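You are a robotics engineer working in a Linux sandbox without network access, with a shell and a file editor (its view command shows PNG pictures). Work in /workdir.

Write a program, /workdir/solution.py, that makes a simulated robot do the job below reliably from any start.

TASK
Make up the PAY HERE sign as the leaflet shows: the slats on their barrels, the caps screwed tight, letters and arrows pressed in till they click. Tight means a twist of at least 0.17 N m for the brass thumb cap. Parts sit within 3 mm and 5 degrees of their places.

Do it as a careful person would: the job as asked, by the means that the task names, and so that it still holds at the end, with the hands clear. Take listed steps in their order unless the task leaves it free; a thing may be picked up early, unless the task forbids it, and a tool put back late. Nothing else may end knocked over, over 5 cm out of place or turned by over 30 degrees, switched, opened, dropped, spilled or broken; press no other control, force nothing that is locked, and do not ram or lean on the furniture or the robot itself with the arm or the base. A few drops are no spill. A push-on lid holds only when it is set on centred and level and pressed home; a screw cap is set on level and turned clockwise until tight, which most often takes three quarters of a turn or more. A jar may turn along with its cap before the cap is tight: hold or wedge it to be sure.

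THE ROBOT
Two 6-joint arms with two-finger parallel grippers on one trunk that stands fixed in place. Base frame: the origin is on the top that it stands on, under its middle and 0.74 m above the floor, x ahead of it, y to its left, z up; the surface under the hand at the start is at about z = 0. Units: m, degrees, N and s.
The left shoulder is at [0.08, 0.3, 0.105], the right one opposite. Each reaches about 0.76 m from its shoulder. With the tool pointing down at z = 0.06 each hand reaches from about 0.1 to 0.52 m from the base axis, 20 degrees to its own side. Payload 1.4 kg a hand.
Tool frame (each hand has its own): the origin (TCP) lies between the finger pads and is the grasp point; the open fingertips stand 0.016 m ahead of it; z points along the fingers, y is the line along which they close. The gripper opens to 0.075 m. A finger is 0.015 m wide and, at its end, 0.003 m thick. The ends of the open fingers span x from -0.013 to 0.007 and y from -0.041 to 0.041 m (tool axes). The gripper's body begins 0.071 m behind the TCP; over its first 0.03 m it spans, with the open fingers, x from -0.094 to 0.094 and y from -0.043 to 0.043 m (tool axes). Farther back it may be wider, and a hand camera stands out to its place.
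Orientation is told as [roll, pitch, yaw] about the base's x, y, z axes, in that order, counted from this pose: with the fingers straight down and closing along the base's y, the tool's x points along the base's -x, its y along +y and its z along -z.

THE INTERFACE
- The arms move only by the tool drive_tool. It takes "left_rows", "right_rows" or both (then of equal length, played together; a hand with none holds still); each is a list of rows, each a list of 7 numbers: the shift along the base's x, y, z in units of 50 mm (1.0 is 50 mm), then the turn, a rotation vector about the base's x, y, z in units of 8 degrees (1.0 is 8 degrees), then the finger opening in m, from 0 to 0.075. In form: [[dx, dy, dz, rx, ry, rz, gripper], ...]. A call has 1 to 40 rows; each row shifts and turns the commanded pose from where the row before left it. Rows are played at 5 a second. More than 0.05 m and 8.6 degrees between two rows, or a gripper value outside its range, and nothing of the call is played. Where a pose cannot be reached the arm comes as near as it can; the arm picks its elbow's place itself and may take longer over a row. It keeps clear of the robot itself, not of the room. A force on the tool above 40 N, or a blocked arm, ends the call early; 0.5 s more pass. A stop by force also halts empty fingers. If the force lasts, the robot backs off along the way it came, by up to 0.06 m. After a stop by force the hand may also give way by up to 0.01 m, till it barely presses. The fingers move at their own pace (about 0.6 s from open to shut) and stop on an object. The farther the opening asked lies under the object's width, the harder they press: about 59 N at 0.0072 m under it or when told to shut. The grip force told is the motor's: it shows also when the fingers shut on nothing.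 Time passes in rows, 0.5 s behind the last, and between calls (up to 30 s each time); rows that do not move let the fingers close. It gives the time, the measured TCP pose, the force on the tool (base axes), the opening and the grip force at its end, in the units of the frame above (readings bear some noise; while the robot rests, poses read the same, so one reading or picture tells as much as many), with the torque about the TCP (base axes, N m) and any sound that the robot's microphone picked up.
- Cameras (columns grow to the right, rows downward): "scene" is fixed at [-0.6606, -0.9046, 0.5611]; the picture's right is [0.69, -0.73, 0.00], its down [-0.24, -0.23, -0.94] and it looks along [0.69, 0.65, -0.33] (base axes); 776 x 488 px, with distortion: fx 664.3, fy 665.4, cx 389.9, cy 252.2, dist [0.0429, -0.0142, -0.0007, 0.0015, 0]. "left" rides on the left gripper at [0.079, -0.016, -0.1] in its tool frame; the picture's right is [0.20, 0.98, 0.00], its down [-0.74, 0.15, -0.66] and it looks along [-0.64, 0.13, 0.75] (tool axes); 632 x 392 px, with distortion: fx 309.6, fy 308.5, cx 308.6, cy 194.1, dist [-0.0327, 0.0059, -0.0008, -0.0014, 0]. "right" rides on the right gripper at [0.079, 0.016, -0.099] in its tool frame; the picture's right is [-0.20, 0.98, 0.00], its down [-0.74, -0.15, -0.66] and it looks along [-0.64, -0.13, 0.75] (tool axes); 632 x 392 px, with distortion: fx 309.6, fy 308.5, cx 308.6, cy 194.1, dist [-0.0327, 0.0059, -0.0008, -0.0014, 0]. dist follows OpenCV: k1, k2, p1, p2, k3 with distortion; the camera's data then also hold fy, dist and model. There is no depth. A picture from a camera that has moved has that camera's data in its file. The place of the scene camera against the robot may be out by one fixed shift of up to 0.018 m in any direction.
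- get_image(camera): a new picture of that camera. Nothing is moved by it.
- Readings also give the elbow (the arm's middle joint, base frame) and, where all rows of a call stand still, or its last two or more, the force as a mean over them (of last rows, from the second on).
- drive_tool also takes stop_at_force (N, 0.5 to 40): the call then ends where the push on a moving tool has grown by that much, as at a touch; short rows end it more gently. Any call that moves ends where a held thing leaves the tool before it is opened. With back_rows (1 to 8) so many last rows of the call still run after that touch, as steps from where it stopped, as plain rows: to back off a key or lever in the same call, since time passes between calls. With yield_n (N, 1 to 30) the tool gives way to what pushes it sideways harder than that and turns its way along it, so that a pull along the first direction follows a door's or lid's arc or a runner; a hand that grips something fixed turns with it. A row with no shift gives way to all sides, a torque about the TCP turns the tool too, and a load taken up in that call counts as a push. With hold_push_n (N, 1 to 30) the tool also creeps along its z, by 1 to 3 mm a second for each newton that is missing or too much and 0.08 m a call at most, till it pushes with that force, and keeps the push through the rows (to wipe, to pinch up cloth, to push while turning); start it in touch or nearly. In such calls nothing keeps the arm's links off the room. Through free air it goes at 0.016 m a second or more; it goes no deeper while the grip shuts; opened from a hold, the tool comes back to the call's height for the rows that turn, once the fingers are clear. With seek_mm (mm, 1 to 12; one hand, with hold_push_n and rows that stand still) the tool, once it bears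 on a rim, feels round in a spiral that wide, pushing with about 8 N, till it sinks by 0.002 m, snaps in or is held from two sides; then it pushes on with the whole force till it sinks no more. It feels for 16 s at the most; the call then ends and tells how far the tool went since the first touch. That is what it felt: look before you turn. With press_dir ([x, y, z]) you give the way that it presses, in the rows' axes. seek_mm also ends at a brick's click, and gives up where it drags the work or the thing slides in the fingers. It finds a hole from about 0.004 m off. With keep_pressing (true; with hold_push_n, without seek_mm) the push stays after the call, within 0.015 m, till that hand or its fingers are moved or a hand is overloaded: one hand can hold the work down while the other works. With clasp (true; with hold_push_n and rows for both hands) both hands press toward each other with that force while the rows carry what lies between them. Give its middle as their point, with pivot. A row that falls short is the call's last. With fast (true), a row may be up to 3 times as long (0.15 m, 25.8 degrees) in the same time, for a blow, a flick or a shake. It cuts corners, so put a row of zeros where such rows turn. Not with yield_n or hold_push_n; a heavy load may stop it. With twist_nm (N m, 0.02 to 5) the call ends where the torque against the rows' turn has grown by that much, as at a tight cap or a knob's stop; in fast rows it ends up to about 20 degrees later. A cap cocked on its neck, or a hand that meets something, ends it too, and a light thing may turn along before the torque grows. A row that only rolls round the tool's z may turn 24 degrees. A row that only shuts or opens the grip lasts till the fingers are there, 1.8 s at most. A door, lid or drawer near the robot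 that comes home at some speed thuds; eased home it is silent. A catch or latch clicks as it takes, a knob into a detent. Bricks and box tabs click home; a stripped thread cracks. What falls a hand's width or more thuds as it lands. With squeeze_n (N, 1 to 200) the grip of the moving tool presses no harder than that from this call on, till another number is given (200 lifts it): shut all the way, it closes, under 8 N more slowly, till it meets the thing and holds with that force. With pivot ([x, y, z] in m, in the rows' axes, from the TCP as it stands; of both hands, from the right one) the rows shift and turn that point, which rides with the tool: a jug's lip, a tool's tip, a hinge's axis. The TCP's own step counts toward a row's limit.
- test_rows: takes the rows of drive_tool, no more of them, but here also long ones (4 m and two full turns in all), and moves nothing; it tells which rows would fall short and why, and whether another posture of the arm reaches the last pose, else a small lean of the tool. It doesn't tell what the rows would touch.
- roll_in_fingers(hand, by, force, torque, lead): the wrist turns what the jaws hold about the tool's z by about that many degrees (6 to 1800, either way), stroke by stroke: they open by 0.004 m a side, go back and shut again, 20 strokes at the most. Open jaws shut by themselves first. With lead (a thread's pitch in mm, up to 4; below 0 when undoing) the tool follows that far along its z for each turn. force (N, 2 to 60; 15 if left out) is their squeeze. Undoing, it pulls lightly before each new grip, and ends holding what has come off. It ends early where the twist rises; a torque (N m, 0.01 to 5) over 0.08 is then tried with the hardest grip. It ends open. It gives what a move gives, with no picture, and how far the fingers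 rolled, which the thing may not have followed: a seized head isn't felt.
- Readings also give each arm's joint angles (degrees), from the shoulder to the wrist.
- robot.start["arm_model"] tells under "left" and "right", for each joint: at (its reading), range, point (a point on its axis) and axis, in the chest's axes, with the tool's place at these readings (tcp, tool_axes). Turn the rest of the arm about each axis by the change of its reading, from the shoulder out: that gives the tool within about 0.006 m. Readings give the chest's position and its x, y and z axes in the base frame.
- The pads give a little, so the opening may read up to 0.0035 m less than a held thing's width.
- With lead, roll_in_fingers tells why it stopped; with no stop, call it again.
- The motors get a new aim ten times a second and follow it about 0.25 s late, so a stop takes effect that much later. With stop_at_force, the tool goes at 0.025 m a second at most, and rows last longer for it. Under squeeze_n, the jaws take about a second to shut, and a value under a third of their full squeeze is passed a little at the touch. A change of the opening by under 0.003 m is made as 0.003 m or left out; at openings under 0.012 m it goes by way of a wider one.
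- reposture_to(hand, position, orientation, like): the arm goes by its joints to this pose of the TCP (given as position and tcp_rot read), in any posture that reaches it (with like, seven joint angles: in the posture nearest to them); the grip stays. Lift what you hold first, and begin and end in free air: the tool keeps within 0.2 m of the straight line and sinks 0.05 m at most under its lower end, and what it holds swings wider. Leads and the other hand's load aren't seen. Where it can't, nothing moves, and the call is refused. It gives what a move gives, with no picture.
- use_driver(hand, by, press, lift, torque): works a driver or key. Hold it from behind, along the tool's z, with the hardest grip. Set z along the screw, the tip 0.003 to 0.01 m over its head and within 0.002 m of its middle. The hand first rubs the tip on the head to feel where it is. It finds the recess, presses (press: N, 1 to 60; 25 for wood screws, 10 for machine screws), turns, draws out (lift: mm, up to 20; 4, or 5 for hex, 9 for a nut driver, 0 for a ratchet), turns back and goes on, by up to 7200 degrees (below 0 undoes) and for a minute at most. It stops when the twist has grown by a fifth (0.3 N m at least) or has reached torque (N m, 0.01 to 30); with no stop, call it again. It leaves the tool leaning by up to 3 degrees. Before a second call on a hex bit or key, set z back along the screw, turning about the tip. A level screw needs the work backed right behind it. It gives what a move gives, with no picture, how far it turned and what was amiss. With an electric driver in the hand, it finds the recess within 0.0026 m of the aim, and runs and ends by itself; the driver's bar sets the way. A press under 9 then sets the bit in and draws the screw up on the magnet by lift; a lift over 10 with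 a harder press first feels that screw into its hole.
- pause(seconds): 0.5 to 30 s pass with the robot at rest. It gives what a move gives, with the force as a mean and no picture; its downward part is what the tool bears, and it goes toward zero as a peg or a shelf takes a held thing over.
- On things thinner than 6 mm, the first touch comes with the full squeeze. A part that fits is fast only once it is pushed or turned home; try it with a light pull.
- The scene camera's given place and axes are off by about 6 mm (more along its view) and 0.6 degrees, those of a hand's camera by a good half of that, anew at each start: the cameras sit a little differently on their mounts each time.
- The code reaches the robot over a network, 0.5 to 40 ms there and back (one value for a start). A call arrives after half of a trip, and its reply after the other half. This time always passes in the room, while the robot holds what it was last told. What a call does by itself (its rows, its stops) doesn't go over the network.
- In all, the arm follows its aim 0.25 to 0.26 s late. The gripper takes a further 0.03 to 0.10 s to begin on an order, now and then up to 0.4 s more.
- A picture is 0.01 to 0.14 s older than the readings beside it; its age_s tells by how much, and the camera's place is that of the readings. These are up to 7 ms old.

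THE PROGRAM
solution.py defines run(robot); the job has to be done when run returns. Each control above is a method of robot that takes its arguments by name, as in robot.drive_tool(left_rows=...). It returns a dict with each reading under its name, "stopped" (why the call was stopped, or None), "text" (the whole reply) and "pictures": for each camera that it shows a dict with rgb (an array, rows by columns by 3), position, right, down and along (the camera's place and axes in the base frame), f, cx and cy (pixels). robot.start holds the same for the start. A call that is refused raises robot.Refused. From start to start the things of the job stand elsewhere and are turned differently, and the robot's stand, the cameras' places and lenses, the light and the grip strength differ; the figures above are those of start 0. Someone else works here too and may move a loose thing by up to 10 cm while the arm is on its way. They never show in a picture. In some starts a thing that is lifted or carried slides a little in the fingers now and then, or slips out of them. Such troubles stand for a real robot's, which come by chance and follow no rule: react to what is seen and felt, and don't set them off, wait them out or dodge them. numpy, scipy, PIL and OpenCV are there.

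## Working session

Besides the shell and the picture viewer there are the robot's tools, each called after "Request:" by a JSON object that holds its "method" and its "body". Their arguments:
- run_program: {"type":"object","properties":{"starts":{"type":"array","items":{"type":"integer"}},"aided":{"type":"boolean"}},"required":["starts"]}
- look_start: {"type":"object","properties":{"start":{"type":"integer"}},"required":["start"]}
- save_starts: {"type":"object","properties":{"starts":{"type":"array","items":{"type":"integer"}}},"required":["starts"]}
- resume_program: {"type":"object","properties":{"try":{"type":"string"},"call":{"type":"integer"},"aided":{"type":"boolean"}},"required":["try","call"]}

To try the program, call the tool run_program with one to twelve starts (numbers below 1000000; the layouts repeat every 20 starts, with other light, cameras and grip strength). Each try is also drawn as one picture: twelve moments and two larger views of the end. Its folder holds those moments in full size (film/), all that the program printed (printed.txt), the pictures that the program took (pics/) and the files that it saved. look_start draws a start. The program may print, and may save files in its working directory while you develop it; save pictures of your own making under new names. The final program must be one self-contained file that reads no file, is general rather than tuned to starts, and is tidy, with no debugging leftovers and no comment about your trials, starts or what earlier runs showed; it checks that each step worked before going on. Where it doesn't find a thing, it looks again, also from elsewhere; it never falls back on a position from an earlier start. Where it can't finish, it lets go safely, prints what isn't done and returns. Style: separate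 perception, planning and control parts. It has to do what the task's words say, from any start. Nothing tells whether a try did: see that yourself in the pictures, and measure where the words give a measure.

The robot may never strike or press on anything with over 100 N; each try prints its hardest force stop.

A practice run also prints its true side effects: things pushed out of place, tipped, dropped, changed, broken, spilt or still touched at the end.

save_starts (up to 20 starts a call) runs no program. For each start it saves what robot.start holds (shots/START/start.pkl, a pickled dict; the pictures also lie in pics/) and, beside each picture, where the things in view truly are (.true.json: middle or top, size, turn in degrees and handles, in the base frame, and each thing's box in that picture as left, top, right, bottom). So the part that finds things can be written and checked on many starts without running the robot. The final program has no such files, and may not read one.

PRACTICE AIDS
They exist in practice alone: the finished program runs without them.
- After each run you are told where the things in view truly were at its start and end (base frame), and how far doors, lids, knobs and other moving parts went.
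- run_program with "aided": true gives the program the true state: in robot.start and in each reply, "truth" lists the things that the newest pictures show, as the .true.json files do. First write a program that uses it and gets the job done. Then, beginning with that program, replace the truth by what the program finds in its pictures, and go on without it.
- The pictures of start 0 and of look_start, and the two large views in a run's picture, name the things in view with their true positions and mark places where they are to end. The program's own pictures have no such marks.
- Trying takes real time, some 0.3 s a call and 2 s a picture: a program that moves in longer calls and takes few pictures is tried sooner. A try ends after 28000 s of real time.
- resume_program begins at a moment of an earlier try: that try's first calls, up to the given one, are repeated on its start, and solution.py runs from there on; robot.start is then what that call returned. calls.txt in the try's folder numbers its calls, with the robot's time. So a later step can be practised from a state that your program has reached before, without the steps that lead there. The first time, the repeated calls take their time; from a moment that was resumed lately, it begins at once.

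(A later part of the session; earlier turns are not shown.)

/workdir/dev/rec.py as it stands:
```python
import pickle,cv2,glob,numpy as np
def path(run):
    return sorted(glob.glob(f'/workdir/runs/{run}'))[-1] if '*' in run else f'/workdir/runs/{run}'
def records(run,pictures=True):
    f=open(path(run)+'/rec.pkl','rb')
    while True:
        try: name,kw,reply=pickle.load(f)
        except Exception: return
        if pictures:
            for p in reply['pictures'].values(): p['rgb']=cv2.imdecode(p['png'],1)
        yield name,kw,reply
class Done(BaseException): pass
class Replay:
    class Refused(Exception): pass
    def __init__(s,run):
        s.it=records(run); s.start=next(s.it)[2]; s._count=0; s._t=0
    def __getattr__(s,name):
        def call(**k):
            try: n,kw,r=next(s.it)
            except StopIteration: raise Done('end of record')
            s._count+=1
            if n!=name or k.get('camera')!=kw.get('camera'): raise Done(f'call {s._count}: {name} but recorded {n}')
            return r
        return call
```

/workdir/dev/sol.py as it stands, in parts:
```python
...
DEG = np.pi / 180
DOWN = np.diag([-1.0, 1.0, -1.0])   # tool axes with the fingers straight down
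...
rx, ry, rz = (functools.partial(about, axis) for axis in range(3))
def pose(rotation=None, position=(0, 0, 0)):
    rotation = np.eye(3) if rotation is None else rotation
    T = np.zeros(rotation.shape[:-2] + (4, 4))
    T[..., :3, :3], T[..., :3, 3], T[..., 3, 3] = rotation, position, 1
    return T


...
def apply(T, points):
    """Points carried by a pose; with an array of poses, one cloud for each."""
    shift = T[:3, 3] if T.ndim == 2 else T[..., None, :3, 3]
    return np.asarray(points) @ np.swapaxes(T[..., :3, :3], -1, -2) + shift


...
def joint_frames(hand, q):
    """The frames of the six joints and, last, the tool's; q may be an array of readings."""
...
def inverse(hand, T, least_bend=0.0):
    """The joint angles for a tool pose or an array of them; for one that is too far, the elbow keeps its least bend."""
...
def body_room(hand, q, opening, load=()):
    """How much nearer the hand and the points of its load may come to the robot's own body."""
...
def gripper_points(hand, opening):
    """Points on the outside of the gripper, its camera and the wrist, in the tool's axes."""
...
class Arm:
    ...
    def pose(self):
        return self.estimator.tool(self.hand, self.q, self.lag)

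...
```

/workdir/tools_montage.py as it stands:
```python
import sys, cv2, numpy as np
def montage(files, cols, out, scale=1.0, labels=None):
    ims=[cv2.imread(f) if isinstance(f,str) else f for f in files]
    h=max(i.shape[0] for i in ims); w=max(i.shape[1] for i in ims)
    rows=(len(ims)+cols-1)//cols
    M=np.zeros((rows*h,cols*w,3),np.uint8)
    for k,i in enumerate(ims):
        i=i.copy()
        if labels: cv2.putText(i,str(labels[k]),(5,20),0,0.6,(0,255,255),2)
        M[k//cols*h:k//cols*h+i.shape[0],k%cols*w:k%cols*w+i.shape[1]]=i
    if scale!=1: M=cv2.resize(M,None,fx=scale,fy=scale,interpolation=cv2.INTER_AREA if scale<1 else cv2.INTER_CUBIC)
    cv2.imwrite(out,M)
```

Request:
{"method": "run_program", "body": {"starts": [2,4,13], "aided": true}}

```text
start 2: the program ran to its end; ended at 630 s after 345 calls; force stops 0; side effects: none; picture: runs/018_start2/film.png
truly, at the start (base frame, m): brass barrel middle [0.438, 0.135, 0.01], turned 119.0 degrees; brass barrel middle [0.432, 0.04, 0.01], turned -41.0 degrees; brass barrel middle [0.128, -0.012, 0.01], turned 148.0 degrees; brass barrel middle [0.203, -0.229, 0.01], turned 12.0 degrees; oak slat middle [0.369, 0.386, 0.006], turned 0.0 degrees; walnut slat middle [0.376, -0.108, 0.006], turned -3.0 degrees; brass thumb cap middle [0.463, -0.223, 0.007], turned 18.0 degrees; brass thumb cap middle [0.346, -0.19, 0.007], turned -46.0 degrees; brass thumb cap middle [0.445, -0.31, 0.007], turned 112.0 degrees; brass thumb cap middle [0.195, -0.038, 0.007], turned -26.0 degrees; p-shaped letter middle [0.507, 0.623, 0.01], turned -63.0 degrees; a-shaped letter middle [0.145, 0.641, 0.009], turned -175.0 degrees; red arrow middle [0.44, 0.697, 0.01], turned 170.0 degrees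; h-shaped letter middle [0.175, 0.093, 0.01], turned 148.0 degrees; e-shaped letter middle [0.42, 0.526, 0.014], turned -90.0 degrees; r-shaped letter middle [0.076, 0.501, 0.01], turned -62.0 degrees
truly, at the end (base frame, m): brass barrel middle [0.438, 0.135, 0.01], turned 119.0 degrees; brass barrel middle [0.432, 0.04, 0.01], turned -41.0 degrees; brass barrel middle [0.255, 0.13, 0.028], turned -3.0 degrees; brass barrel middle [0.333, 0.205, 0.028], turned 120.0 degrees; oak slat middle [0.369, 0.386, 0.006], turned 0.0 degrees; walnut slat middle [0.376, -0.108, 0.006], turned -3.0 degrees; brass thumb cap middle [0.168, -0.126, 0.007], turned -167.0 degrees; brass thumb cap middle [0.307, 0.046, 0.025], turned 101.0 degrees; brass thumb cap middle [0.445, -0.31, 0.007], turned 112.0 degrees; brass thumb cap middle [0.195, -0.038, 0.007], turned -26.0 degrees; p-shaped letter middle [0.507, 0.623, 0.01], turned -63.0 degrees; a-shaped letter middle [0.147, 0.02, 0.009], turned 19.0 degrees; red arrow middle [0.44, 0.697, 0.01], turned 170.0 degrees; h-shaped letter middle [0.175, 0.093, 0.01], turned 148.0 degrees; r-shaped letter middle [0.076, 0.501, 0.01], turned -62.0 degrees; e-shaped letter middle [0.533, 0.517, 0.01], turned 34.0 degrees

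start 4: the program ran to its end; ended at 711 s after 377 calls; force stops 0; side effects: none; picture: runs/018_start4/film.png
truly, at the start (base frame, m): brass barrel middle [0.44, -0.314, 0.01], turned -87.0 degrees; brass barrel middle [0.452, -0.012, 0.01], turned -14.0 degrees; brass barrel middle [0.39, -0.209, 0.01], turned 1.0 degrees; brass barrel middle [0.302, -0.142, 0.01], turned 109.0 degrees; oak slat middle [0.328, 0.423, 0.006], turned 0.0 degrees; walnut slat middle [0.241, -0.049, 0.006], turned 174.0 degrees; brass thumb cap middle [0.047, -0.117, 0.007], turned -124.0 degrees; brass thumb cap middle [0.317, -0.301, 0.007], turned -65.0 degrees; brass thumb cap middle [0.424, 0.107, 0.007], turned 80.0 degrees; brass thumb cap middle [0.493, -0.081, 0.007], turned 120.0 degrees; red arrow middle [0.481, 0.615, 0.01], turned -179.0 degrees; p-shaped letter middle [0.392, 0.341, 0.01], turned 15.0 degrees; a-shaped letter middle [0.124, 0.589, 0.009], turned 171.0 degrees; y-shaped letter middle [0.207, 0.72, 0.009], turned -45.0 degrees; red arrow middle [0.554, 0.448, 0.01], turned -172.0 degrees; h-shaped letter middle [0.399, 0.23, 0.01], turned -102.0 degrees
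truly, at the end (base frame, m): brass barrel middle [0.44, -0.314, 0.01], turned -87.0 degrees; brass barrel middle [0.26, 0.138, 0.028], turned -151.0 degrees; brass barrel middle [0.39, -0.209, 0.01], turned 1.0 degrees; brass barrel middle [0.222, -0.125, 0.01], turned -38.0 degrees; oak slat middle [0.328, 0.423, 0.006], turned 0.0 degrees; walnut slat middle [0.241, -0.049, 0.006], turned 174.0 degrees; brass thumb cap middle [0.256, 0.27, 0.025], turned 50.0 degrees; brass thumb cap middle [0.317, -0.301, 0.007], turned -65.0 degrees; brass thumb cap middle [0.424, 0.107, 0.007], turned 80.0 degrees; brass thumb cap middle [0.163, -0.126, 0.007], turned 7.0 degrees; red arrow middle [0.481, 0.615, 0.01], turned -179.0 degrees; p-shaped letter middle [0.392, 0.341, 0.01], turned 15.0 degrees; a-shaped letter middle [0.124, 0.589, 0.009], turned 171.0 degrees; y-shaped letter middle [0.207, 0.72, 0.009], turned -45.0 degrees; red arrow middle [0.554, 0.448, 0.01], turned -172.0 degrees; h-shaped letter middle [0.399, 0.23, 0.01], turned -102.0 degrees

start 13: the program ran to its end; ended at 751 s after 396 calls; force stops 0; side effects: none; picture: runs/018_start13/film.png
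truly, at the start (base frame, m): brass barrel middle [0.486, -0.352, 0.01], turned 114.0 degrees; brass barrel middle [0.448, -0.179, 0.01], turned -177.0 degrees; brass barrel middle [0.447, -0.072, 0.01], turned 109.0 degrees; brass barrel middle [0.337, -0.359, 0.01], turned -51.0 degrees; oak slat middle [0.297, 0.178, 0.006], turned 0.0 degrees; walnut slat middle [0.376, -0.271, 0.006], turned -4.0 degrees; brass thumb cap middle [0.505, -0.132, 0.007], turned 118.0 degrees; brass thumb cap middle [0.227, -0.403, 0.007], turned 8.0 degrees; brass thumb cap middle [0.34, -0.427, 0.007], turned 85.0 degrees; red arrow middle [0.167, 0.301, 0.01], turned 84.0 degrees; p-shaped letter middle [0.306, 0.456, 0.01], turned -120.0 degrees; a-shaped letter middle [0.172, 0.036, 0.009], turned -178.0 degrees; y-shaped letter middle [0.456, 0.051, 0.009], turned 88.0 degrees; red arrow middle [0.487, 0.46, 0.01], turned -119.0 degrees; h-shaped letter middle [0.27, 0.266, 0.014], turned -90.0 degrees; e-shaped letter middle [0.503, 0.379, 0.01], turned -90.0 degrees
truly, at the end (base frame, m): brass barrel middle [0.239, -0.079, 0.028], turned 69.0 degrees; brass barrel middle [0.304, 0.02, 0.028], turned -45.0 degrees; brass barrel middle [0.337, -0.359, 0.01], turned -51.0 degrees; oak slat middle [0.297, 0.178, 0.006], turned 0.0 degrees; walnut slat middle [0.376, -0.271, 0.006], turned -4.0 degrees; brass thumb cap middle [0.113, 0.12, 0.007], turned -83.0 degrees; brass thumb cap middle [0.227, -0.403, 0.007], turned 8.0 degrees; brass thumb cap middle [0.36, 0.037, 0.025], turned 143.0 degrees; brass thumb cap middle [0.34, -0.427, 0.007], turned 85.0 degrees; red arrow middle [0.167, 0.301, 0.01], turned 84.0 degrees; p-shaped letter middle [0.306, 0.456, 0.01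], turned -120.0 degrees; a-shaped letter middle [0.172, 0.036, 0.009], turned -178.0 degrees; y-shaped letter middle [0.29, -0.072, 0.027], turned 27.0 degrees; red arrow middle [0.541, 0.463, 0.009], turned -123.0 degrees; h-shaped letter middle [0.27, 0.266, 0.014], turned -90.0 degrees; e-shaped letter middle [0.419, 0.439, 0.009], turned 111.0 degrees
```

```bash
cd /workdir/dev; cp ../tmp/sol_016.py ../solution.py; for s in 2 4 13; do echo == $s; grep -E 'DROP|STATE|PLAN|SETBACK|LOST|SEARCH|gripped|down|flipped' ../runs/018_start$s/log.txt | cut -c1-170; done
```

```text
== 2
c60 t79   gripped 18.70 of 20.00 [-0.2 -0.5  0.6  0.   0.2 -0. ] F [ 0.8 -0.1 -0.2]
c64 t90 DROP barrel turned 0.06 [352.8 208.   75.8]
c64 t90 SEARCH {'barrel'} right [40. 40. 54. 85. 35. 55.] doubt 560.23
c67 t95 STATE missing set() [('barrel', 1, 0.98), ('barrel', 1, 0.98), ('barrel', 2, 0.95), ('barrel', 2, 0.9)]
c78 t110   gripped 18.70 of 20.00 [-0.3  1.4 -0.2 -0.1  0.2  0.1] F [ 0.1  0.4 -0.1]
c82 t119 DROP barrel turned 0.06 [286.1 131.8  81.8]
c82 t119 SEARCH {'barrel'} right [  80.   22.   78.   83.  -35. -110.] doubt 789.94
c85 t126 STATE missing set() [('barrel', 1, 0.98), ('barrel', 2, 0.95), ('barrel', 2, 0.9), ('barrel', 7, 0.89)]
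c97 t140   gripped 23.80 of 25.00 [ 0.2 -0.3 -0.1 -0.3 -0.  -0.1] F [-1.2 -0.8  1. ]
c101 t150 DROP cap turned 0.06 [ 211.6 -375.6   74.5]
c101 t150 SEARCH {'cap'} right [  60.  -14.  114.   80.  -35. -110.] doubt 954.15
c104 t156 STATE missing set() [('cap', 0, 0.99), ('cap', 1, 0.97), ('cap', 0, 0.99), ('cap', 84, 0.96)]
c104 t156 PLAN cap [ 185.7 -441.1    7.9] slot 0 right cost 19.46 STAGED tilt 70.00 w 24.79 TURN 84.08 32.00
c115 t175   gripped 22.20 of 24.79 [-0.6 -0.3 -0.2  0.  -0.   0.1] F [-0.7 -0.1  0.4]
c117 t176   set down at [ 167.8 -116.9   18.9  -35.    16.1  116.3]
c122 t185   down [ 0.3 -0.3 -1.1 -0.1 -0.  -0.2] F [ 0.9  0.2 -0.1]
c126 t189 STATE missing set() [('cap', 0, 0.99), ('cap', 1, 0.97), ('cap', 0, 0.99), ('cap', 2, 0.9)]
c138 t200   gripped 23.80 of 25.00 [-0.5 -0.2  0.3 -0.  -0.2 -0. ] F [ 0.4  0.4 -0.5]
c142 t209 DROP cap turned 0.06 [ 337.2 -260.7   59.6]
c142 t209 SEARCH {'cap'} right [  40.  -14.  114.   80.  -35. -110.] doubt 1141.80
c145 t216 STATE missing set() [('cap', 1, 0.97), ('cap', 0, 0.99), ('cap', 2, 0.9), ('cap', 92, 0.8)]
c145 t216 PLAN cap [ 310.7 -300.6    7.8] slot 0 right cost 23.63 STAGED tilt 65.00 w 25.00 TURN 92.38 32.00
c157 t236   gripped 22.60 of 25.00 [-1.3  0.1  0.3  0.  -0.1 -0.2] F [ 0.4 -0.7 -0.1]
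c159 t237   set down at [188.  -76.7  18.9 -33.9  18.3 116.3]
c163 t248   down [ 0.8 -0.9 -0.5 -0.2 -0.2 -0. ] F [ 0.8 -0.1  0. ]
c167 t252     flipped cap 179.10 1.39 0.00
c167 t252 SETBACK the cap is not where it was
c169 t255 STATE missing set() [('cap', 1, 0.97), ('cap', 0, 0.99), ('cap', 2, 0.9), ('cap', 179, 0.9)]
c169 t255 PLAN cap [193.8 -83.7  -2.8] slot 0 left cost 42.99 STAGED tilt 135.00 w 24.79 TURN 179.00 93.00
c180 t281   gripped 23.80 of 24.79 [-1.3 -0.3  0.2 -0.  -0.2 -0.3] F [-0.1 -0.1  1. ]
c182 t283   set down at [304.9  34.9  30.6 104.3  27.9 -88.7]
c187 t297   down [ 2.   0.9 -0.5 -0.1  0.1  0.3] F [-0.4 -0.9 -0.3]
c191 t301 STATE missing set() [('cap', 1, 0.97), ('cap', 0, 0.99), ('cap', 2, 0.9), ('cap', 92, 0.9)]
c191 t301 PLAN cap [305.9  39.4  28.9] slot 0 left cost 30.62 STAGED tilt 60.00 w 24.79 TURN 91.93 32.00
c200 t318   gripped 23.80 of 24.79 [-0.4 -0.2  0.1 -0.   0.2  0.1] F [ 0.5  0.3 -0.2]
c202 t319   set down at [309.   36.3  37.   30.7  17.7 -87.4]
c208 t329   down [ 1.1 -0.1 -1.5 -0.  -0.2  0.2] F [1.3 0.  1.1]
c212 t333 STATE missing set() [('cap', 1, 0.97), ('cap', 0, 0.99), ('cap', 2, 0.9), ('cap', 1, 0.9)]
c223 t348   gripped 42.50 of 44.00 [ 0.7  0.  -0.  -0.  -0.   0.1] F [0.4 0.4 0.7]
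c227 t358 DROP E turned 0.06 [265.4 410.6  76.7]
c227 t358 SEARCH {'E'} left [-40. -14. 114.  80.  35. 110.] doubt 1295.45
c231 t369     flipped E 177.88 0.76 0.25
c231 t369 STATE missing set() [('E', 2, 0.97), ('E', 171, 0.97)]
c231 t369 PLAN E [252.7 426.3   0.9] slot 0 left cost 51.66 STAGED tilt 175.00 w 29.73 TURN 171.46 171.46
c233 t382     flipped E 177.34 0.16 0.00
c235 t387 SETBACK the E is not where it was
c237 t394 STATE missing set() [('E', 2, 0.97), ('E', 2, 0.97)]
c248 t407   gripped 42.90 of 44.00 [-0.1  0.   1.1 -0.2 -0.3 -0.1] F [-0.3  0.   0.2]
c253 t422 DROP A turned 0.06 [ 216.1 -262.1   64.7]
c253 t422 SEARCH {'A'} left [-80.  22.  78.  83.  35. 110.] doubt 1426.16
c256 t428     flipped A 115.20 0.00 -0.92
c256 t428     flipped A 178.75 0.41 0.00
c256 t428 STATE missing set() [('A', 178, 0.93)]
c256 t428 PLAN A [ 231.9 -243.9   -2.9] slot 0 right cost 47.32 STAGED tilt 180.00 w 50.61 TURN 177.76 177.76
c259 t453 SETBACK the A is not where it was
c261 t460 SEARCH {'A'} right [ -20.  -14.  114.   80.    0. -110.] doubt 1339.27
c264 t463     flipped A 132.95 0.00 -0.64
c264 t463 SEARCH {'A'} right [ 100.  -14.  114.   80.  -35. -110.] doubt 1141.11
c266 t470     flipped A 178.76 0.77 0.17
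c266 t470 STATE missing set() [('A', 179, 0.96)]
c266 t470 PLAN A [ 305.4 -182.9   -1. ] slot 0 left cost 41.91 STAGED tilt 140.00 w 47.45 TURN 179.27 99.00
c279 t510   gripped 43.30 of 47.45 [-1.6 -0.2 -0.5 -0.  -0.3 -0.3] F [ 0.7 -0.6  1.3]
c282 t512   set down at [386.3  35.   30.   50.5 -94.7  64.8]
c289 t528   down [ 2.1 -1.4 -0.3 -0.1  0.2  0.9] F [-0.3  0.  -0.3]
c293 t531 STATE missing set() [('A', 90, 0.9)]
c293 t531 PLAN A [391.9  37.5  29.5] slot 0 right cost 25.54 STAGED tilt 60.00 w 47.45 TURN 90.17 32.00
c304 t563   gripped 42.50 of 47.45 [-3.1 -0.8 -1.6  0.1 -0.5 -0. ] F [-0.7  0.   1.5]
c306 t565   set down at [249.   64.1  38.3 -17.1 -27.5 -29.2]
c310 t576 SETBACK something is in the way
c312 t579   set down at [169.   24.1  20.1 -17.1 -27.5 -29.2]
c316 t585   down [-0.2 -1.6 -1.9  0.   0.1  0.5] F [0.1 0.4 1.5]
c320 t588 SETBACK the A is not where it was
c322 t593 STATE missing set() [('A', 51, 0.9)]
c322 t593 PLAN A [164.3  27.4  17.6] slot 0 left cost 23.69 STAGED tilt 35.00 w 47.45 TURN 50.61 16.00
c334 t614   gripped 42.50 of 47.45 [-4.2 -0.8 -3.3  0.1 -1.   0.1] F [0.5 0.5 3.6]
c336 t615   set down at [147.3  21.5  20.9  -0.5 -16.2  29.8]
c340 t623   down [ 0.  -0.1 -1.4 -0.1  0.4  0.1] F [ 0.5 -0.4  2. ]
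c344 t626 STATE missing set() [('A', 16, 0.9)]
== 4
c64 t86   gripped 17.50 of 20.00 [ 1.6 -0.5  0.8 -0.   0.2  0.4] F [-1.4  1.   1.3]
c68 t96 DROP barrel turned 0.06 [222.6 133.8  84.1]
c68 t96 SEARCH {'barrel'} left [  0.   4.  98.  80. -35. -55.] doubt 564.01
c71 t99 STATE missing set() [('barrel', 2, 0.96), ('barrel', 2, 0.93), ('barrel', 1, 0.98), ('barrel', 90, 0.84)]
c71 t99 PLAN barrel [245.6 145.6  21.2] slot 0 left cost 22.14 STAGED tilt 60.00 w 19.83 TURN 90.27 21.00
c80 t122   gripped 17.50 of 19.83 [ 0.2 -0.5  0.4  0.3  0.  -0.1] F [ 0.8  1.2 -0.9]
c82 t123   set down at [253.6 140.4  40.3  -2.3  20.9   0. ]
c87 t135   down [ 1.8 -1.2 -0.3 -0.3 -0.1 -0.3] F [0.9 0.1 1. ]
c91 t139 STATE missing set() [('barrel', 2, 0.96), ('barrel', 2, 0.93), ('barrel', 1, 0.98), ('barrel', 2, 0.9)]
c104 t154   gripped 18.70 of 20.00 [-0.5 -1.2  0.9  0.1  0.1  0.1] F [-0.1  0.1 -0.1]
c108 t166 DROP barrel turned 0.06 [ 285.5 -189.3   68.2]
c108 t166 SEARCH {'barrel'} right [  80.   22.   78.   83.  -35. -110.] doubt 786.01
c111 t171 STATE missing set() [('barrel', 2, 0.93), ('barrel', 1, 0.98), ('barrel', 2, 0.9), ('barrel', 90, 0.99)]
c111 t171 PLAN barrel [ 292.2 -219.2    9.9] slot 0 right cost 25.11 STAGED tilt 55.00 w 20.00 TURN 89.50 21.00
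c123 t187   gripped 17.50 of 20.00 [-0.1 -0.3 -0.1 -0.   0.   0.2] F [-1.3 -0.3 -0.5]
c125 t189   set down at [ 208.2 -116.9   22.3  -22.    12.6  118.4]
c129 t197   down [ 0.1  0.4 -0.3 -0.1 -0.3  0. ] F [-0.9 -0.1  2.8]
c133 t201 STATE missing set() [('barrel', 2, 0.93), ('barrel', 1, 0.98), ('barrel', 2, 0.9), ('barrel', 1, 0.9)]
c144 t213   gripped 23.80 of 25.00 [0.8 0.1 0.3 0.  0.1 0.1] F [ 0.   0.6 -0.2]
c148 t223 DROP cap turned 0.06 [ 215.  -319.4   64.6]
c148 t223 SEARCH {'cap'} right [  80.  -14.  114.   80.  -35. -110.] doubt 966.54
c151 t227     flipped cap 179.76 0.97 0.00
c151 t227 STATE missing set() [('cap', 1, 0.98), ('cap', 1, 0.98), ('cap', 1, 0.98), ('cap', 176, 0.96)]
c151 t227 PLAN cap [ 213.5 -296.7   -1.9] slot 0 right cost 30.98 STAGED tilt 135.00 w 25.00 TURN 176.26 93.00
c153 t265 SETBACK the cap is not where it was
c155 t269 STATE missing set() [('cap', 1, 0.98), ('cap', 1, 0.98), ('cap', 1, 0.98), ('cap', 177, 0.9)]
c155 t269 PLAN cap [ 258.7 -256.1    1.3] slot 0 right cost 32.38 STAGED tilt 135.00 w 24.79 TURN 177.17 93.00
c164 t308 SETBACK something is in the way
c167 t312 STATE missing set() [('cap', 1, 0.98), ('cap', 1, 0.98), ('cap', 1, 0.98), ('cap', 175, 0.9)]
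c167 t312 PLAN cap [ 258.9 -256.8    1.3] slot 0 right cost 31.55 STAGED tilt 135.00 w 25.00 TURN 174.91 93.00
c176 t353   gripped 23.80 of 25.00 [-0.1 -0.   0.6  0.2 -0.1 -0.2] F [ 0.4 -0.7  0.8]
c178 t354   set down at [ 250.  -272.8   12.5  -93.     0.    -0. ]
c182 t368   down [-0.3  2.2  0.4 -0.   0.2  0.2] F [-0.4 -0.3  1.6]
c186 t371 SEARCH {'plate'} right [  80.   22.   78.   83.  -35. -110.] doubt 1314.31
c189 t381 STATE missing set() [('cap', 1, 0.98), ('cap', 1, 0.98), ('cap', 1, 0.98), ('cap', 84, 0.9)]
c189 t381 PLAN cap [ 246.8 -275.5   12.8] slot 0 right cost 20.42 STAGED tilt 60.00 w 25.00 TURN 84.20 32.00
c198 t395   gripped 23.80 of 25.00 [ 0.4  0.2  0.3  0.3 -0.1 -0. ] F [-1.2  0.2  0.5]
c200 t396   set down at [ 148.1 -116.7   18.9  -31.3   -8.3   29.2]
c204 t404   down [-0.2  1.8 -0.8 -0.1  0.   0.3] F [ 0.2 -0.2  1.3]
c208 t408 STATE missing set() [('cap', 1, 0.98), ('cap', 1, 0.98), ('cap', 1, 0.98), ('cap', 1, 0.9)]
c217 t419   gripped 24.00 of 25.00 [-0.2  0.   0.5 -0.1 -0.  -0.1] F [-0.6 -0.7 -0.2]
c221 t429 DROP cap turned 0.06 [268.1 260.2  77.3]
c221 t429 SEARCH {'cap'} right [40. 22. 78. 83. 35. 55.] doubt 1456.75
c224 t434 STATE missing set() [('cap', 1, 0.98), ('cap', 1, 0.98), ('cap', 1, 0.9), ('cap', 83, 0.98)]
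c224 t434 PLAN cap [259.3 269.8  26.4] slot 0 left cost 24.98 STAGED tilt 65.00 w 25.00 TURN 82.88 32.00
c235 t456   gripped 23.50 of 25.00 [ 1.9 -2.4 -0.3  0.4  0.9 -0.1] F [ 0.4 -1.1  4.4]
c237 t458   set down at [251.9 256.7  36.9  17.   28.8 -58.4]
c241 t466   down [ 0.9 -0.  -1.9 -0.2 -0.   0.1] F [-1.2  0.6  0.1]
c245 t470 SEARCH {'plate'} left [ 20.   4.  98.  80. -35. -55.] doubt 1624.02
c248 t476 STATE missing set() [('cap', 1, 0.98), ('cap', 1, 0.98), ('cap', 1, 0.9), ('cap', 1, 0.9)]
c260 t490   gripped 42.80 of 44.00 [ 0.1 -0.3  0.3 -0.   0.3  0.3] F [-1.3 -1.1  0.5]
c264 t502 DROP E turned 0.06 [380.5 440.9  80.9]
c264 t502 SEARCH {'E'} left [ 60.   4.  98.  80. -35. -55.] doubt 1692.11
c267 t509     flipped E 178.21 0.41 0.00
c267 t509 STATE missing set() [('E', 2, 0.95), ('E', 167, 0.94)]
c267 t509 PLAN E [393.9 420.1   6.4] slot 0 left cost 41.00 STAGED tilt 170.00 w 30.53 TURN 166.77 166.77
c277 t529   gripped 28.00 of 30.53 [ 0.8  0.5  0.8  0.3 -0.1 -0.4] F [0.8 0.3 0.7]
c279 t531   set down at [ 332.2  361.9   23.9 -165.5  -23.2   -5. ]
c284 t540   down [-2.6  0.2  3.9  0.  -0.7  0. ] F [-2.2 -0.7 -0.2]
c288 t543     flipped E 177.30 0.97 -0.23
c288 t543 STATE missing set() [('E', 2, 0.95), ('E', 178, 0.9)]
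c288 t543 PLAN E [329.5 363.1  16.7] slot 0 left cost 37.61 STAGED tilt 140.00 w 44.00 TURN 178.12 93.00
c290 t556     flipped E 178.98 1.46 0.00
c298 t574   gripped 43.00 of 44.00 [ 0.1  0.1  0.6 -0.  -0.3 -0.3] F [ 0.1  1.1 -0.9]
c300 t575   set down at [292.9 225.1  32.4 -48.3  83.6  45.8]
c305 t588   down [-3.  -1.3  0.1  0.5 -0.  -0.6] F [ 1.7 -1.9  5.8]
c309 t592 STATE missing set() [('E', 2, 0.95), ('E', 82, 0.9)]
c309 t592 PLAN E [295.6 224.   33.5] slot 0 left cost 23.75 STAGED tilt 55.00 w 44.00 TURN 81.75 32.00
c320 t612   gripped 43.20 of 44.00 [-1.  -0.3  0.4 -0.   0.   0. ] F [-1.1  0.5 -1. ]
c322 t614   set down at [292.5 224.3  39.8 -17.1  28.8  58.4]
c326 t622   down [-0.3  0.5 -0.7  0.  -0.  -0.1] F [-0.2  1.   2. ]
c330 t625 SETBACK the E is not where it was
c332 t630 STATE missing set() [('E', 2, 0.95), ('E', 20, 0.9)]
c342 t642   gripped 42.80 of 44.00 [ 0.2 -0.1  0.6 -0.   0.3  0.1] F [ 0.6 -0.2  0.3]
c346 t652 DROP E turned 0.06 [364.2 434.5  80.4]
c346 t652 SEARCH {'E'} left [  0. -14. 114.  80.  35. 110.] doubt 1780.95
c350 t662     flipped E 178.78 0.28 0.00
c350 t662 STATE missing set() [('E', 20, 0.9), ('E', 167, 0.97)]
c350 t662 PLAN E [360.7 440.2   9.8] slot 0 left cost 56.94 STAGED tilt 170.00 w 52.44 TURN 167.48 167.48
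c354 t671     flipped E 177.07 0.25 0.00
c360 t680   gripped 50.50 of 52.44 [-0.7  0.7  0.2 -0.1  0.1 -0.3] F [-0.1  0.   0.4]
c362 t681   set down at [311.3 300.7  23.5 140.8  91.4  -4.8]
c366 t691   down [-0.1  0.5  2.2 -0.  -0.1 -0. ] F [ 0.5 -0.2  0.7]
c370 t694     flipped E 177.66 0.71 0.00
c370 t694 STATE missing set() [('E', 20, 0.9), ('E', 178, 0.9)]
c370 t694 PLAN E [310.6 300.1  14.6] slot 0 left cost 63.92 STAGED tilt 180.00 w 44.00 TURN 177.75 177.75
c374 t703     flipped E 1.12 0.00 -0.16
c374 t703 SETBACK the E is not where it was
c376 t705 STATE missing set() [('E', 20, 0.9), ('E', 3, 0.9)]
== 13
c61 t83   gripped 18.20 of 20.00 [ 0.2  0.2 -0.9  0.3 -0.1 -0. ] F [ 0.6 -0.2  1. ]
c65 t92 DROP barrel turned 0.06 [265.7 -54.3  91.2]
c65 t92 SEARCH {'barrel'} right [  80.  -14.  114.   80.  -35. -110.] doubt 547.87
c68 t98 STATE missing set() [('barrel', 1, 0.99), ('barrel', 1, 0.87), ('barrel', 1, 0.93), ('barrel', 82, 0.8)]
c68 t98 PLAN barrel [256.5 -89.   21.7] slot 0 left cost 22.46 STAGED tilt 65.00 w 20.00 TURN 82.43 21.00
c79 t126   gripped 17.50 of 20.00 [ 1.5 -0.4  1.4  0.3  0.2  0.1] F [-0.5  1.5  0.6]
c81 t127   set down at [253.6 -79.9  40.2  -0.6  21.    0. ]
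c86 t137   down [ 0.6 -0.3 -2.4  0.1 -0.1 -0.1] F [0.7 0.3 0. ]
c90 t140 STATE missing set() [('barrel', 1, 0.99), ('barrel', 1, 0.87), ('barrel', 1, 0.93), ('barrel', 1, 0.9)]
c102 t160   gripped 18.60 of 20.00 [-0.1  0.4  0.7 -0.2  0.1 -0.3] F [ 2.   0.4 -0.2]
c106 t172 DROP barrel turned 0.06 [326.5  -5.8  83. ]
c106 t172 SEARCH {'barrel'} right [  80.  -14.  114.   80.  -35. -110.] doubt 1169.99
c109 t177 STATE missing set() [('barrel', 1, 0.87), ('barrel', 1, 0.93), ('barrel', 1, 0.9), ('barrel', 88, 0.9)]
c109 t177 PLAN barrel [308.4   9.6  29.2] slot 0 left cost 25.05 STAGED tilt 55.00 w 19.83 TURN 88.05 21.00
c120 t200   gripped 17.40 of 19.83 [ 0.3 -0.9  0.7  0.1 -0.2 -0.3] F [ 1.1 -0.2  0.4]
c122 t202   set down at [313.3  21.3  40.2  -2.5  21.1  29.7]
c129 t215   down [-0.3 -1.5  1.7 -0.5 -0.1 -0.4] F [-0.7  0.8 -0.1]
c133 t218 STATE missing set() [('barrel', 1, 0.87), ('barrel', 1, 0.93), ('barrel', 1, 0.9), ('barrel', 0, 0.9)]
c142 t233   gripped 23.70 of 25.00 [ 0.6 -0.4  0.5 -0.1  0.  -0. ] F [-0.3  0.7 -0.1]
c146 t244 DROP cap turned 0.06 [372.4 195.6  72.6]
c146 t244 SEARCH {'cap'} right [ 80.  22.  78.  83. -35. -55.] doubt 1593.61
c149 t251     flipped cap 177.90 1.39 0.00
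c149 t251     flipped cap 179.17 1.39 0.00
c149 t251 STATE missing set() [('cap', 1, 0.98), ('cap', 0, 0.99), ('cap', 0, 0.98), ('cap', 172, 0.87)]
c149 t251 PLAN cap [364.4 195.3   0.8] slot 0 left cost 94.72 STAGED tilt 170.00 w 24.79 TURN 172.08 172.08
c160 t297   gripped 23.80 of 24.79 [-0.5 -0.3  0.2 -0.1 -0.1 -0.4] F [-0.4 -0.5  1.4]
c162 t298   set down at [310.5 100.9  19.8   1.3 175.7  10.5]
c167 t306   down [-0.4 -0.2  2.4 -0.   0.1 -0.2] F [0.7 0.4 1.2]
c171 t310 STATE missing set() [('cap', 1, 0.98), ('cap', 0, 0.99), ('cap', 0, 0.98), ('cap', 178, 0.9)]
c171 t310 PLAN cap [309.8  99.7  19.5] slot 0 left cost 36.91 STAGED tilt 135.00 w 24.79 TURN 177.52 93.00
c178 t340 SETBACK something is in the way
c180 t344 STATE missing set() [('cap', 1, 0.98), ('cap', 0, 0.99), ('cap', 0, 0.98), ('cap', 173, 0.9)]
c180 t344 PLAN cap [308.9  99.4  19.7] slot 0 left cost 34.98 STAGED tilt 135.00 w 24.79 TURN 173.42 93.00
c189 t365 SETBACK something is in the way
c191 t368 STATE missing set() [('cap', 1, 0.98), ('cap', 0, 0.99), ('cap', 0, 0.98), ('cap', 174, 0.9)]
c191 t368 PLAN cap [310.7  98.9  20. ] slot 0 right cost 37.33 STAGED tilt 135.00 w 25.00 TURN 173.75 93.00
c197 t395 SETBACK something is in the way
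c199 t398 STATE missing set() [('cap', 1, 0.98), ('cap', 0, 0.99), ('cap', 0, 0.98), ('cap', 177, 0.9)]
c199 t398 PLAN cap [309.4  99.7  20.5] slot 0 right cost 37.46 STAGED tilt 135.00 w 24.79 TURN 177.01 93.00
c208 t422   gripped 23.70 of 24.79 [ 0.6  0.1  0.8 -0.1 -0.1 -0.1] F [0.4 0.9 0. ]
c210 t423   set down at [366.4  46.3  30.4 -66.4 -66.4 -23.1]
c216 t437   down [ 1.8  0.7 -0.1  0.3 -0.1 -0.5] F [ 0.9  0.1 -0.4]
c220 t441 STATE missing set() [('cap', 1, 0.98), ('cap', 0, 0.99), ('cap', 0, 0.98), ('cap', 85, 0.9)]
c220 t441 PLAN cap [371.9  44.2  30.6] slot 0 left cost 25.16 STAGED tilt 60.00 w 24.79 TURN 85.29 32.00
c231 t460   gripped 23.70 of 24.79 [ 1.3 -0.4  2.2  0.1  0.  -0. ] F [0.1 0.  0.4]
c233 t462   set down at [ 373.3   41.9   36.8  -38.5    0.  -116.3]
c240 t474   down [ 0.9  1.   0.7  0.5 -0.2 -0.3] F [-0.1 -0.2 -0.5]
c244 t478 STATE missing set() [('cap', 1, 0.98), ('cap', 0, 0.99), ('cap', 0, 0.98), ('cap', 2, 0.9)]
c257 t498   gripped 23.90 of 25.00 [ 2.3  0.1  1.8  0.   0.2 -0.1] F [ 0.6 -0.7  1.3]
c261 t510 DROP cap turned 0.06 [187.7 175.   85.2]
c261 t510 SEARCH {'cap'} right [  80.   22.   78.   83.  -35. -110.] doubt 1930.05
c264 t513 SEARCH {'cap'} right [60. 22. 78. 83.  0.  0.] doubt 1375.13
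c266 t519 STATE missing set() [('cap', 0, 0.99), ('cap', 0, 0.98), ('cap', 2, 0.9), ('cap', 85, 0.96)]
c266 t519 PLAN cap [118.5 143.7   7.3] slot 0 right cost 31.31 STAGED tilt 60.00 w 24.79 TURN 85.06 32.00
c276 t533   gripped 23.70 of 24.79 [ 0.3 -0.1  0.3 -0.   0.1 -0. ] F [ 0.5 -0.1  0.7]
c278 t534   set down at [106.5 121.5  18.9 -42.6   6.1 144.9]
c284 t545   down [ 0.9 -0.6 -0.9 -0.1 -0.3 -0.1] F [-0.9 -0.2  0.4]
c288 t548 STATE missing set() [('cap', 0, 0.99), ('cap', 0, 0.98), ('cap', 2, 0.9), ('cap', 2, 0.9)]
c295 t561   gripped 42.60 of 44.00 [ 0.8 -1.2  1.  -0.  -0.1  0.1] F [0.6 0.7 1.8]
c299 t574 DROP Y turned 0.06 [ 423.4 -442.1   62.5]
c299 t574 SEARCH {'plate', 'Y'} right [20.  4. 98. 80.  0.  0.] doubt 1981.50
c302 t580     flipped Y 178.99 0.71 -0.32
c302 t580 STATE missing set() [('Y', 176, 0.94)]
c302 t580 PLAN Y [ 382.4 -375.1    1.7] slot 0 right cost 49.67 STAGED tilt 175.00 w 49.96 TURN 175.80 175.80
c312 t595   gripped 48.40 of 49.96 [ 0.5 -0.6  0.4  0.1  0.2 -0.2] F [-0.5 -0.4  0.5]
c314 t596   set down at [ 326.2 -141.2   19.   110.3  137.1   -1.7]
c318 t604   down [ 0.5 -1.3  1.   0.   0.1  0.2] F [-0.3 -0.8  2.3]
c322 t608 STATE missing set() [('Y', 178, 0.9)]
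c322 t608 PLAN Y [ 323.7 -140.4   19.2] slot 0 left cost 43.77 STAGED tilt 140.00 w 10.30 TURN 178.47 93.00
c334 t631   gripped 8.80 of 10.30 [-1.1 -1.1  0.9 -0.1 -0.   0.1] F [-0.3 -0.5 -0.1]
c336 t632   set down at [ 330.  -146.2   40.    -0.  -130.6  123.9]
c342 t644   down [-1.6 -2.3  2.8  0.6  0.1  0.3] F [ 0.6 -0.6 -0.1]
c346 t648 SEARCH {'plate'} left [-80. -14. 114.  80.  35. 110.] doubt 2011.65
c349 t653 STATE missing set() [('Y', 92, 0.9)]
c349 t653 PLAN Y [ 332.2 -150.5   39. ] slot 0 right cost 27.70 STAGED tilt 60.00 w 10.30 TURN 92.27 32.00
c362 t680   gripped 9.40 of 10.30 [ 0.8  0.9  0.8 -0.3  0.1  0.2] F [-1.   0.6  0.1]
c364 t681   set down at [290.2 -60.3  44.5 -31.3  -8.4  29.2]
c368 t692   down [ 1.   1.3 -2.2 -0.   0.   0.2] F [-0.1  0.3  0.8]
c372 t695 SEARCH {'plate'} right [  60.  -14.  114.   80.  -35. -110.] doubt 2462.26
c375 t707 STATE missing set() [('Y', 17, 0.9)]
c388 t726   gripped 24.10 of 25.80 [ 0.6 -0.1  0.2 -0.   0.2 -0.1] F [-0.6 -0.7 -0.2]
c392 t737 DROP E turned 0.06 [412.1 392.3  67.5]
c392 t737 SEARCH {'E'} left [-20. -14. 114.  80.  35. 110.] doubt 2320.31
c395 t740 STATE missing set() [('E', 2, 0.97), ('E', 21, 1.0)]
```

```bash
cd /workdir/dev; cat lg.sh; cat showc.py | head -40; ./lg.sh 018_start2 229 238; ./lg.sh 018_start2 256 260;  ./lg.sh 018_start13 171 180; ./lg.sh 018_start4 151 165
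```

```text
#!/bin/bash
# lg.sh run from to [grep -v pattern]
awk -v a=$2 -v b=$3 '{c=substr($1,2)+0} c>=a&&c<=b' /workdir/runs/$1/log.txt | grep -v -E "${4:-XXXX}" | sed -E 's/ +/ /g; s/\[ /[/g; s/ t[0-9]+ / /' | cut -c1-${W:-150}
"""showc.py cols scale crop run:call run:call ... -> tmp/a.png ; crop=1 shows the finger region only; fits of that call are overlaid when crop<0"""
import sys,cv2,numpy as np,pickle
sys.path.insert(0,'/workdir')
from tools_montage import montage
from rec import *
from sol import *
cols,scale,crop=int(sys.argv[1]),float(sys.argv[2]),int(sys.argv[3]); want={}
items=[]
for a in sys.argv[4:]:
    run,cs=a.split(':')
    for c in cs.split(','): items.append((run,int(c)))
got={}
for run in {r for r,_ in items}:
    cs={c for r,c in items if r==run}
    for i,(n,k,r) in enumerate(records(run,False)):
        if i in cs:
            if n!='get_image': print('no picture',run,i); continue
            got[run,i]=(k['camera'],r['pictures'][k['camera']])
def fits(run,c):
    f=open(path(run)+'/fits.pkl','rb')
    while True:
        try: x=pickle.load(f)
        except Exception: return
        if x[0]==c: yield x[1:]
ims=[];labels=[]
for it in items:
    if it not in got: continue
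    h,p=got[it]; p['rgb']=cv2.imdecode(p['png'],1); im=cv2.resize(p['rgb'][...,::-1],None,fx=scale,fy=scale,interpolation=cv2.INTER_CUBIC)
    if crop<0:
        v=View(h,p,0.02)
        for kind,X in fits(*it):
            for u in v.project(apply(X,model_edges(kind,inv(X)[:3,3]).points)):
                if np.all(np.abs(u)<2000): cv2.circle(im,tuple(np.round((u+.5)*scale-.5).astype(int)),0 if scale<2.5 else 1,(255,0,255),-1)
    if abs(crop)==1: im=im[int(90*scale):int(250*scale),int(215*scale):int(405*scale)]
    ims.append(np.ascontiguousarray(im[::-1,::-1])); labels.append(f'{it[0][-2:]} c{it[1]}')
montage(ims,cols,'/workdir/tmp/a.png',labels=labels,scale=1)
c231 track oak 0.95 98 x 59 59 sur 2
c231 track walnut 1.00 28 x 12 12 sur 3
c231 track plate 1.00 129 x 58 58 sur 4
c231 flipped E 177.88 0.76 0.25
c231 STATE missing set() [('E', 2, 0.97), ('E', 171, 0.97)]
c231 PLAN E [252.7 426.3 0.9] slot 0 left cost 51.66 STAGED tilt 175.00 w 29.73 TURN 171.46 171.46
c233 track oak 1.00 80 x 40 40 sur 8
c233 near E (0.72, 0.86, 53)
c233 wider (0.74, 178) (0.97, 3)
c233 measured E (0.98, 1.0, 5) [-5.3 -0.9 -21.4 -174.1 4.3 -1.7]
c233 flipped E 177.34 0.16 0.00
c235 track oak 0.95 93 x 45 49 sur 0
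c235 near E (0.77, 1.0, 5)
c235 wider (0.73, 177) (0.96, 2)
c235 measured E (0.98, 1.0, 4) [0.1 -0.1 -12.3 179.4 0.4 0.5]
c235 SETBACK the E is not where it was
c237 STATE missing set() [('E', 2, 0.97), ('E', 2, 0.97)]
c256 track walnut 0.94 87 x 45 50 sur 2
c256 track plate 0.88 104 x 40 40 sur 7
c256 flipped A 115.20 0.00 -0.92
c256 flipped A 178.75 0.41 0.00
c256 STATE missing set() [('A', 178, 0.93)]
c256 PLAN A [231.9 -243.9 -2.9] slot 0 right cost 47.32 STAGED tilt 180.00 w 50.61 TURN 177.76 177.76
c259 track walnut 1.00 35 x 16 16 sur 3
c259 near A (0.02, 1.0, 2)
c259 wider (0.03, 176) (0.13, 96)
c259 measured A (0.02, 1.0, 2) [-2.1 -3.4 0.2 -0.6 -0.4 -4.3]
c259 SETBACK the A is not where it was
c171 track oak 1.00 129 x 61 61 sur 4
c171 track plate 1.00 67 x 35 35 sur 4
c171 near cap (0.93, 1.0, 7)
c171 measured cap (0.93, 1.0, 7) [1.2 -1.2 -0. 4.6 3.2 4.7]
c171 STATE missing set() [('cap', 1, 0.98), ('cap', 0, 0.99), ('cap', 0, 0.98), ('cap', 178, 0.9)]
c171 PLAN cap [309.8 99.7 19.5] slot 0 left cost 36.91 STAGED tilt 135.00 w 24.79 TURN 177.52 93.00
c173 track oak 1.00 71 x 47 47 sur 2
c173 track plate 1.00 94 x 38 38 sur 8
c173 near cap (1.0, 1.0, 3)
c173 measured cap (1.0, 1.0, 3) [0.2 -0. -0. 3. 2.7 -2.1]
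c175 track oak 1.00 61 x 38 38 sur 4
c175 track plate 1.00 67 x 21 21 sur 8
c175 near cap (1.0, 1.0, 7)
c175 measured cap (1.0, 1.0, 7) [0.8 -0.3 -0.1 1.9 4. -1.3]
c178 stalled [-12.8 1.8 9.2 -0.8 -1.4 -0.1] [-2.6 2.5 14.5]
c178 SETBACK something is in the way
c180 STATE missing set() [('cap', 1, 0.98), ('cap', 0, 0.99), ('cap', 0, 0.98), ('cap', 173, 0.9)]
c180 PLAN cap [308.9 99.4 19.7] slot 0 left cost 34.98 STAGED tilt 135.00 w 24.79 TURN 173.42 93.00
c151 track walnut 0.99 107 x 52 52 sur 4
c151 track plate 1.00 63 x 28 28 sur 3
c151 flipped cap 179.76 0.97 0.00
c151 STATE missing set() [('cap', 1, 0.98), ('cap', 1, 0.98), ('cap', 1, 0.98), ('cap', 176, 0.96)]
c151 PLAN cap [213.5 -296.7 -1.9] slot 0 right cost 30.98 STAGED tilt 135.00 w 25.00 TURN 176.26 93.00
c153 near cap (0.0, 1.0, 0)
c153 wider (0.05, 176) (0.05, 179)
c153 measured cap (0.0, 1.0, 0) [4.1 1.4 -0.1 -0. -0. -0. ]
c153 SETBACK the cap is not where it was
c155 STATE missing set() [('cap', 1, 0.98), ('cap', 1, 0.98), ('cap', 1, 0.98), ('cap', 177, 0.9)]
c155 PLAN cap [258.7 -256.1 1.3] slot 0 right cost 32.38 STAGED tilt 135.00 w 24.79 TURN 177.17 93.00
c157 near cap (1.0, 1.0, 3)
c157 measured cap (1.0, 1.0, 3) [-0.3 -0.4 -0.1 3.3 0.5 3. ]
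c159 near cap (1.0, 1.0, 3)
c159 measured cap (1.0, 1.0, 3) [0.1 -0.2 0.1 4. -0.9 -2.5]
c164 stalled [-12. 0.1 10.4 0.7 -1. 1.4] [1.4 5.4 23.4]
c164 SETBACK something is in the way
```

```bash
cd /workdir/dev; python3 showc.py 4 0.62 -2 018_start2:231,233,235,259 018_start13:173,175,184,195 018_start4:153,159,372,374
```

```text
no picture 018_start13 195
```

View /workdir/tmp/a.png

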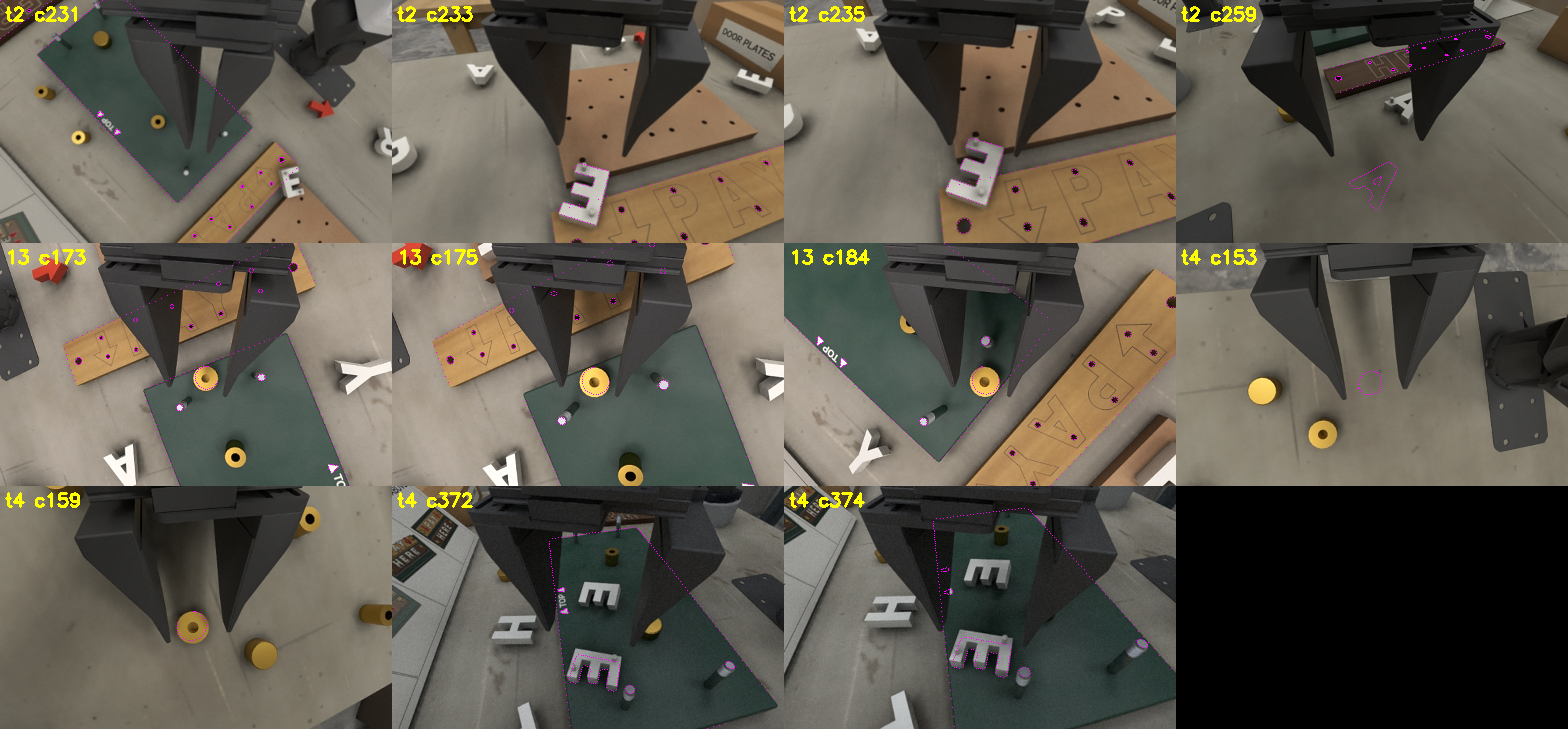

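```bash
cd /workdir/dev; cat > t27.py <<'E'
from util import *
for run,cs in (('018_start13',(178,189,197,207)),('018_start4',(164,175)),('018_start2',(179,))):
    for i,(n,k,r) in enumerate(records(run,False)):
        if i in cs and n=='drive_tool':
            h='left' if 'left_rows' in k else 'right'; a,b,c=np.array(r[h+'_tcp_rot'])*DEG; T=pose(rz(c)@ry(b)@rx(a)@DOWN,r[h+'_position']); q=inverse(h,T)
            P=apply(T,gripper_points(h,0.04)); low=np.argsort(P[:,2])
            B=apply(T,[(-.094,-.043,-.071),(-.094,.043,-.071)])
            print(run,i,h,'q',np.round(q/DEG),'F',r[h+'_ft_force'],'M',r[h+'_moment'],'tcp',T[:3,3]*1000,'tool z',T[:3,2],'x',T[:3,0],'y',T[:3,1],'body',B*1000,'frames',[np.round(F[:3,3]*1000) for F in joint_frames(h,q)[2:5]],'room',body_room(h,q,0.04))
E
python3 t27.py | tr -s ' ' | tr -d '\n' | sed 's/018_/\n018_/g'
```

```text
018_start13 178 left q [-10. 34. 102. 72. -46. -59.] F [-2.6, 2.5, 14.5] M [1.06, -1.0, 0.48] tcp [313.4 109.5 54.9] tool z [-0.45 -0.65 -0.61] x [-0.26 -0.56 0.79] y [-0.85 0.51 0.08] body [[406.66 186.16 20.98] [333.25 230.39 28.1 ]] frames [array([226., 272., 324.]), array([435., 236., 187.]), array([400., 242., 122.])] room 0.12124999999999998
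018_start13 189 left q [-69. 17. 125. 42. 48. 78.] F [-2.9, 2.5, 7.8] M [-0.71, 0.74, -0.41] tcp [300.3 96.1 47.7] tool z [ 0.68 0.3 -0.67] x [0.56 0.38 0.74] y [ 0.48 -0.87 0.09] body [[179.19 75.88 22.23] [220.6 0.91 30.03]] frames [array([ 95., 209., 357.]), array([165., 24., 201.]), array([163., 29., 127.])] room 0.08609081150260832
018_start13 197 right q [39. 49. 67. 70. 49. 82.] F [-2.7, -3.4, 6.2] M [-0.12, -0.33, -0.12] tcp [308.4 98.9 77. ] tool z [-0.53 0.54 -0.65] x [-0.45 0.47 0.76] y [ 0.72 0.7 -0. ] body [[357.76 -13.76 52.53] [419.46 46.15 52.34]] frames [array([ 230., -162., 278.]), array([422., -7., 226.]), array([416., -12., 153.])] room 0.12124999999999998
018_start13 207 right q [ 66. 21. 107. 13. -24. 29.] F [0.1, 2.0, -0.2] M [0.01, -0.01, 0.0] tcp [293. 106.6 48.1] tool z [ 0.61 0.37 -0.7 ] x [-0.63 -0.31 -0.71] y [-0.48 0.87 0.04] body [[329.29 71.69 162.95] [287.81 146.93 166.73]] frames [array([ 106., -197., 352.]), array([200., 15., 252.]), array([219., 58., 196.])] room 0.08301041504403163
018_start4 164 right q [ 41. 35. 107. 80. -27. -26.] F [1.4, 5.4, 23.4] M [2.51, 0.2, -0.35] tcp [ 268.8 -240.2 33. ] tool z [-0.15 -0.74 -0.66] x [-0.13 -0.65 0.75] y [-0.98 0.2 -0. ] body [[ 334.16 -135.81 9.39] [ 249.91 -118.56 9.09]] frames [array([ 188., -187., 321.]), array([337., -56., 165.]), array([299., -89., 110.])] room 0.06131492070869245
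018_start4 175 right q [ -14. -1. 136. 59. 44. -114.] F [-0.5, 0.0, 0.7] M [0.02, -0.02, 0.01] tcp [ 270. -261.4 17.1] tool z [-0.01 0.72 -0.7 ] x [ 0.07 -0.69 -0.72] y [-1. -0.06 -0.05] body [[ 306.39 -244.83 135.96] [ 220.63 -249.67 131.78]] frames [array([ 77., -304., 369.]), array([ 285., -355., 236.]), array([ 268., -350., 164.])] room 0.08215733696526543
018_start2 179 left q [-71. 8. 131. -6. -1. 1.] F [-0.1, -0.8, 0.2] M [0.04, 0.01, -0.01] tcp [189.2 -87.4 25.2] tool z [ 0.22 -0.7 -0.68] x [-0.19 0.65 -0.73] y [0.96 0.29 0. ] body [[ 150.93 -111.19 142.23] [ 233.17 -86.06 142.63]] frames [array([ 78., 247., 367.]), array([144., 52., 221.]), array([162., 1., 170.])] room 0.054332121762938085
```

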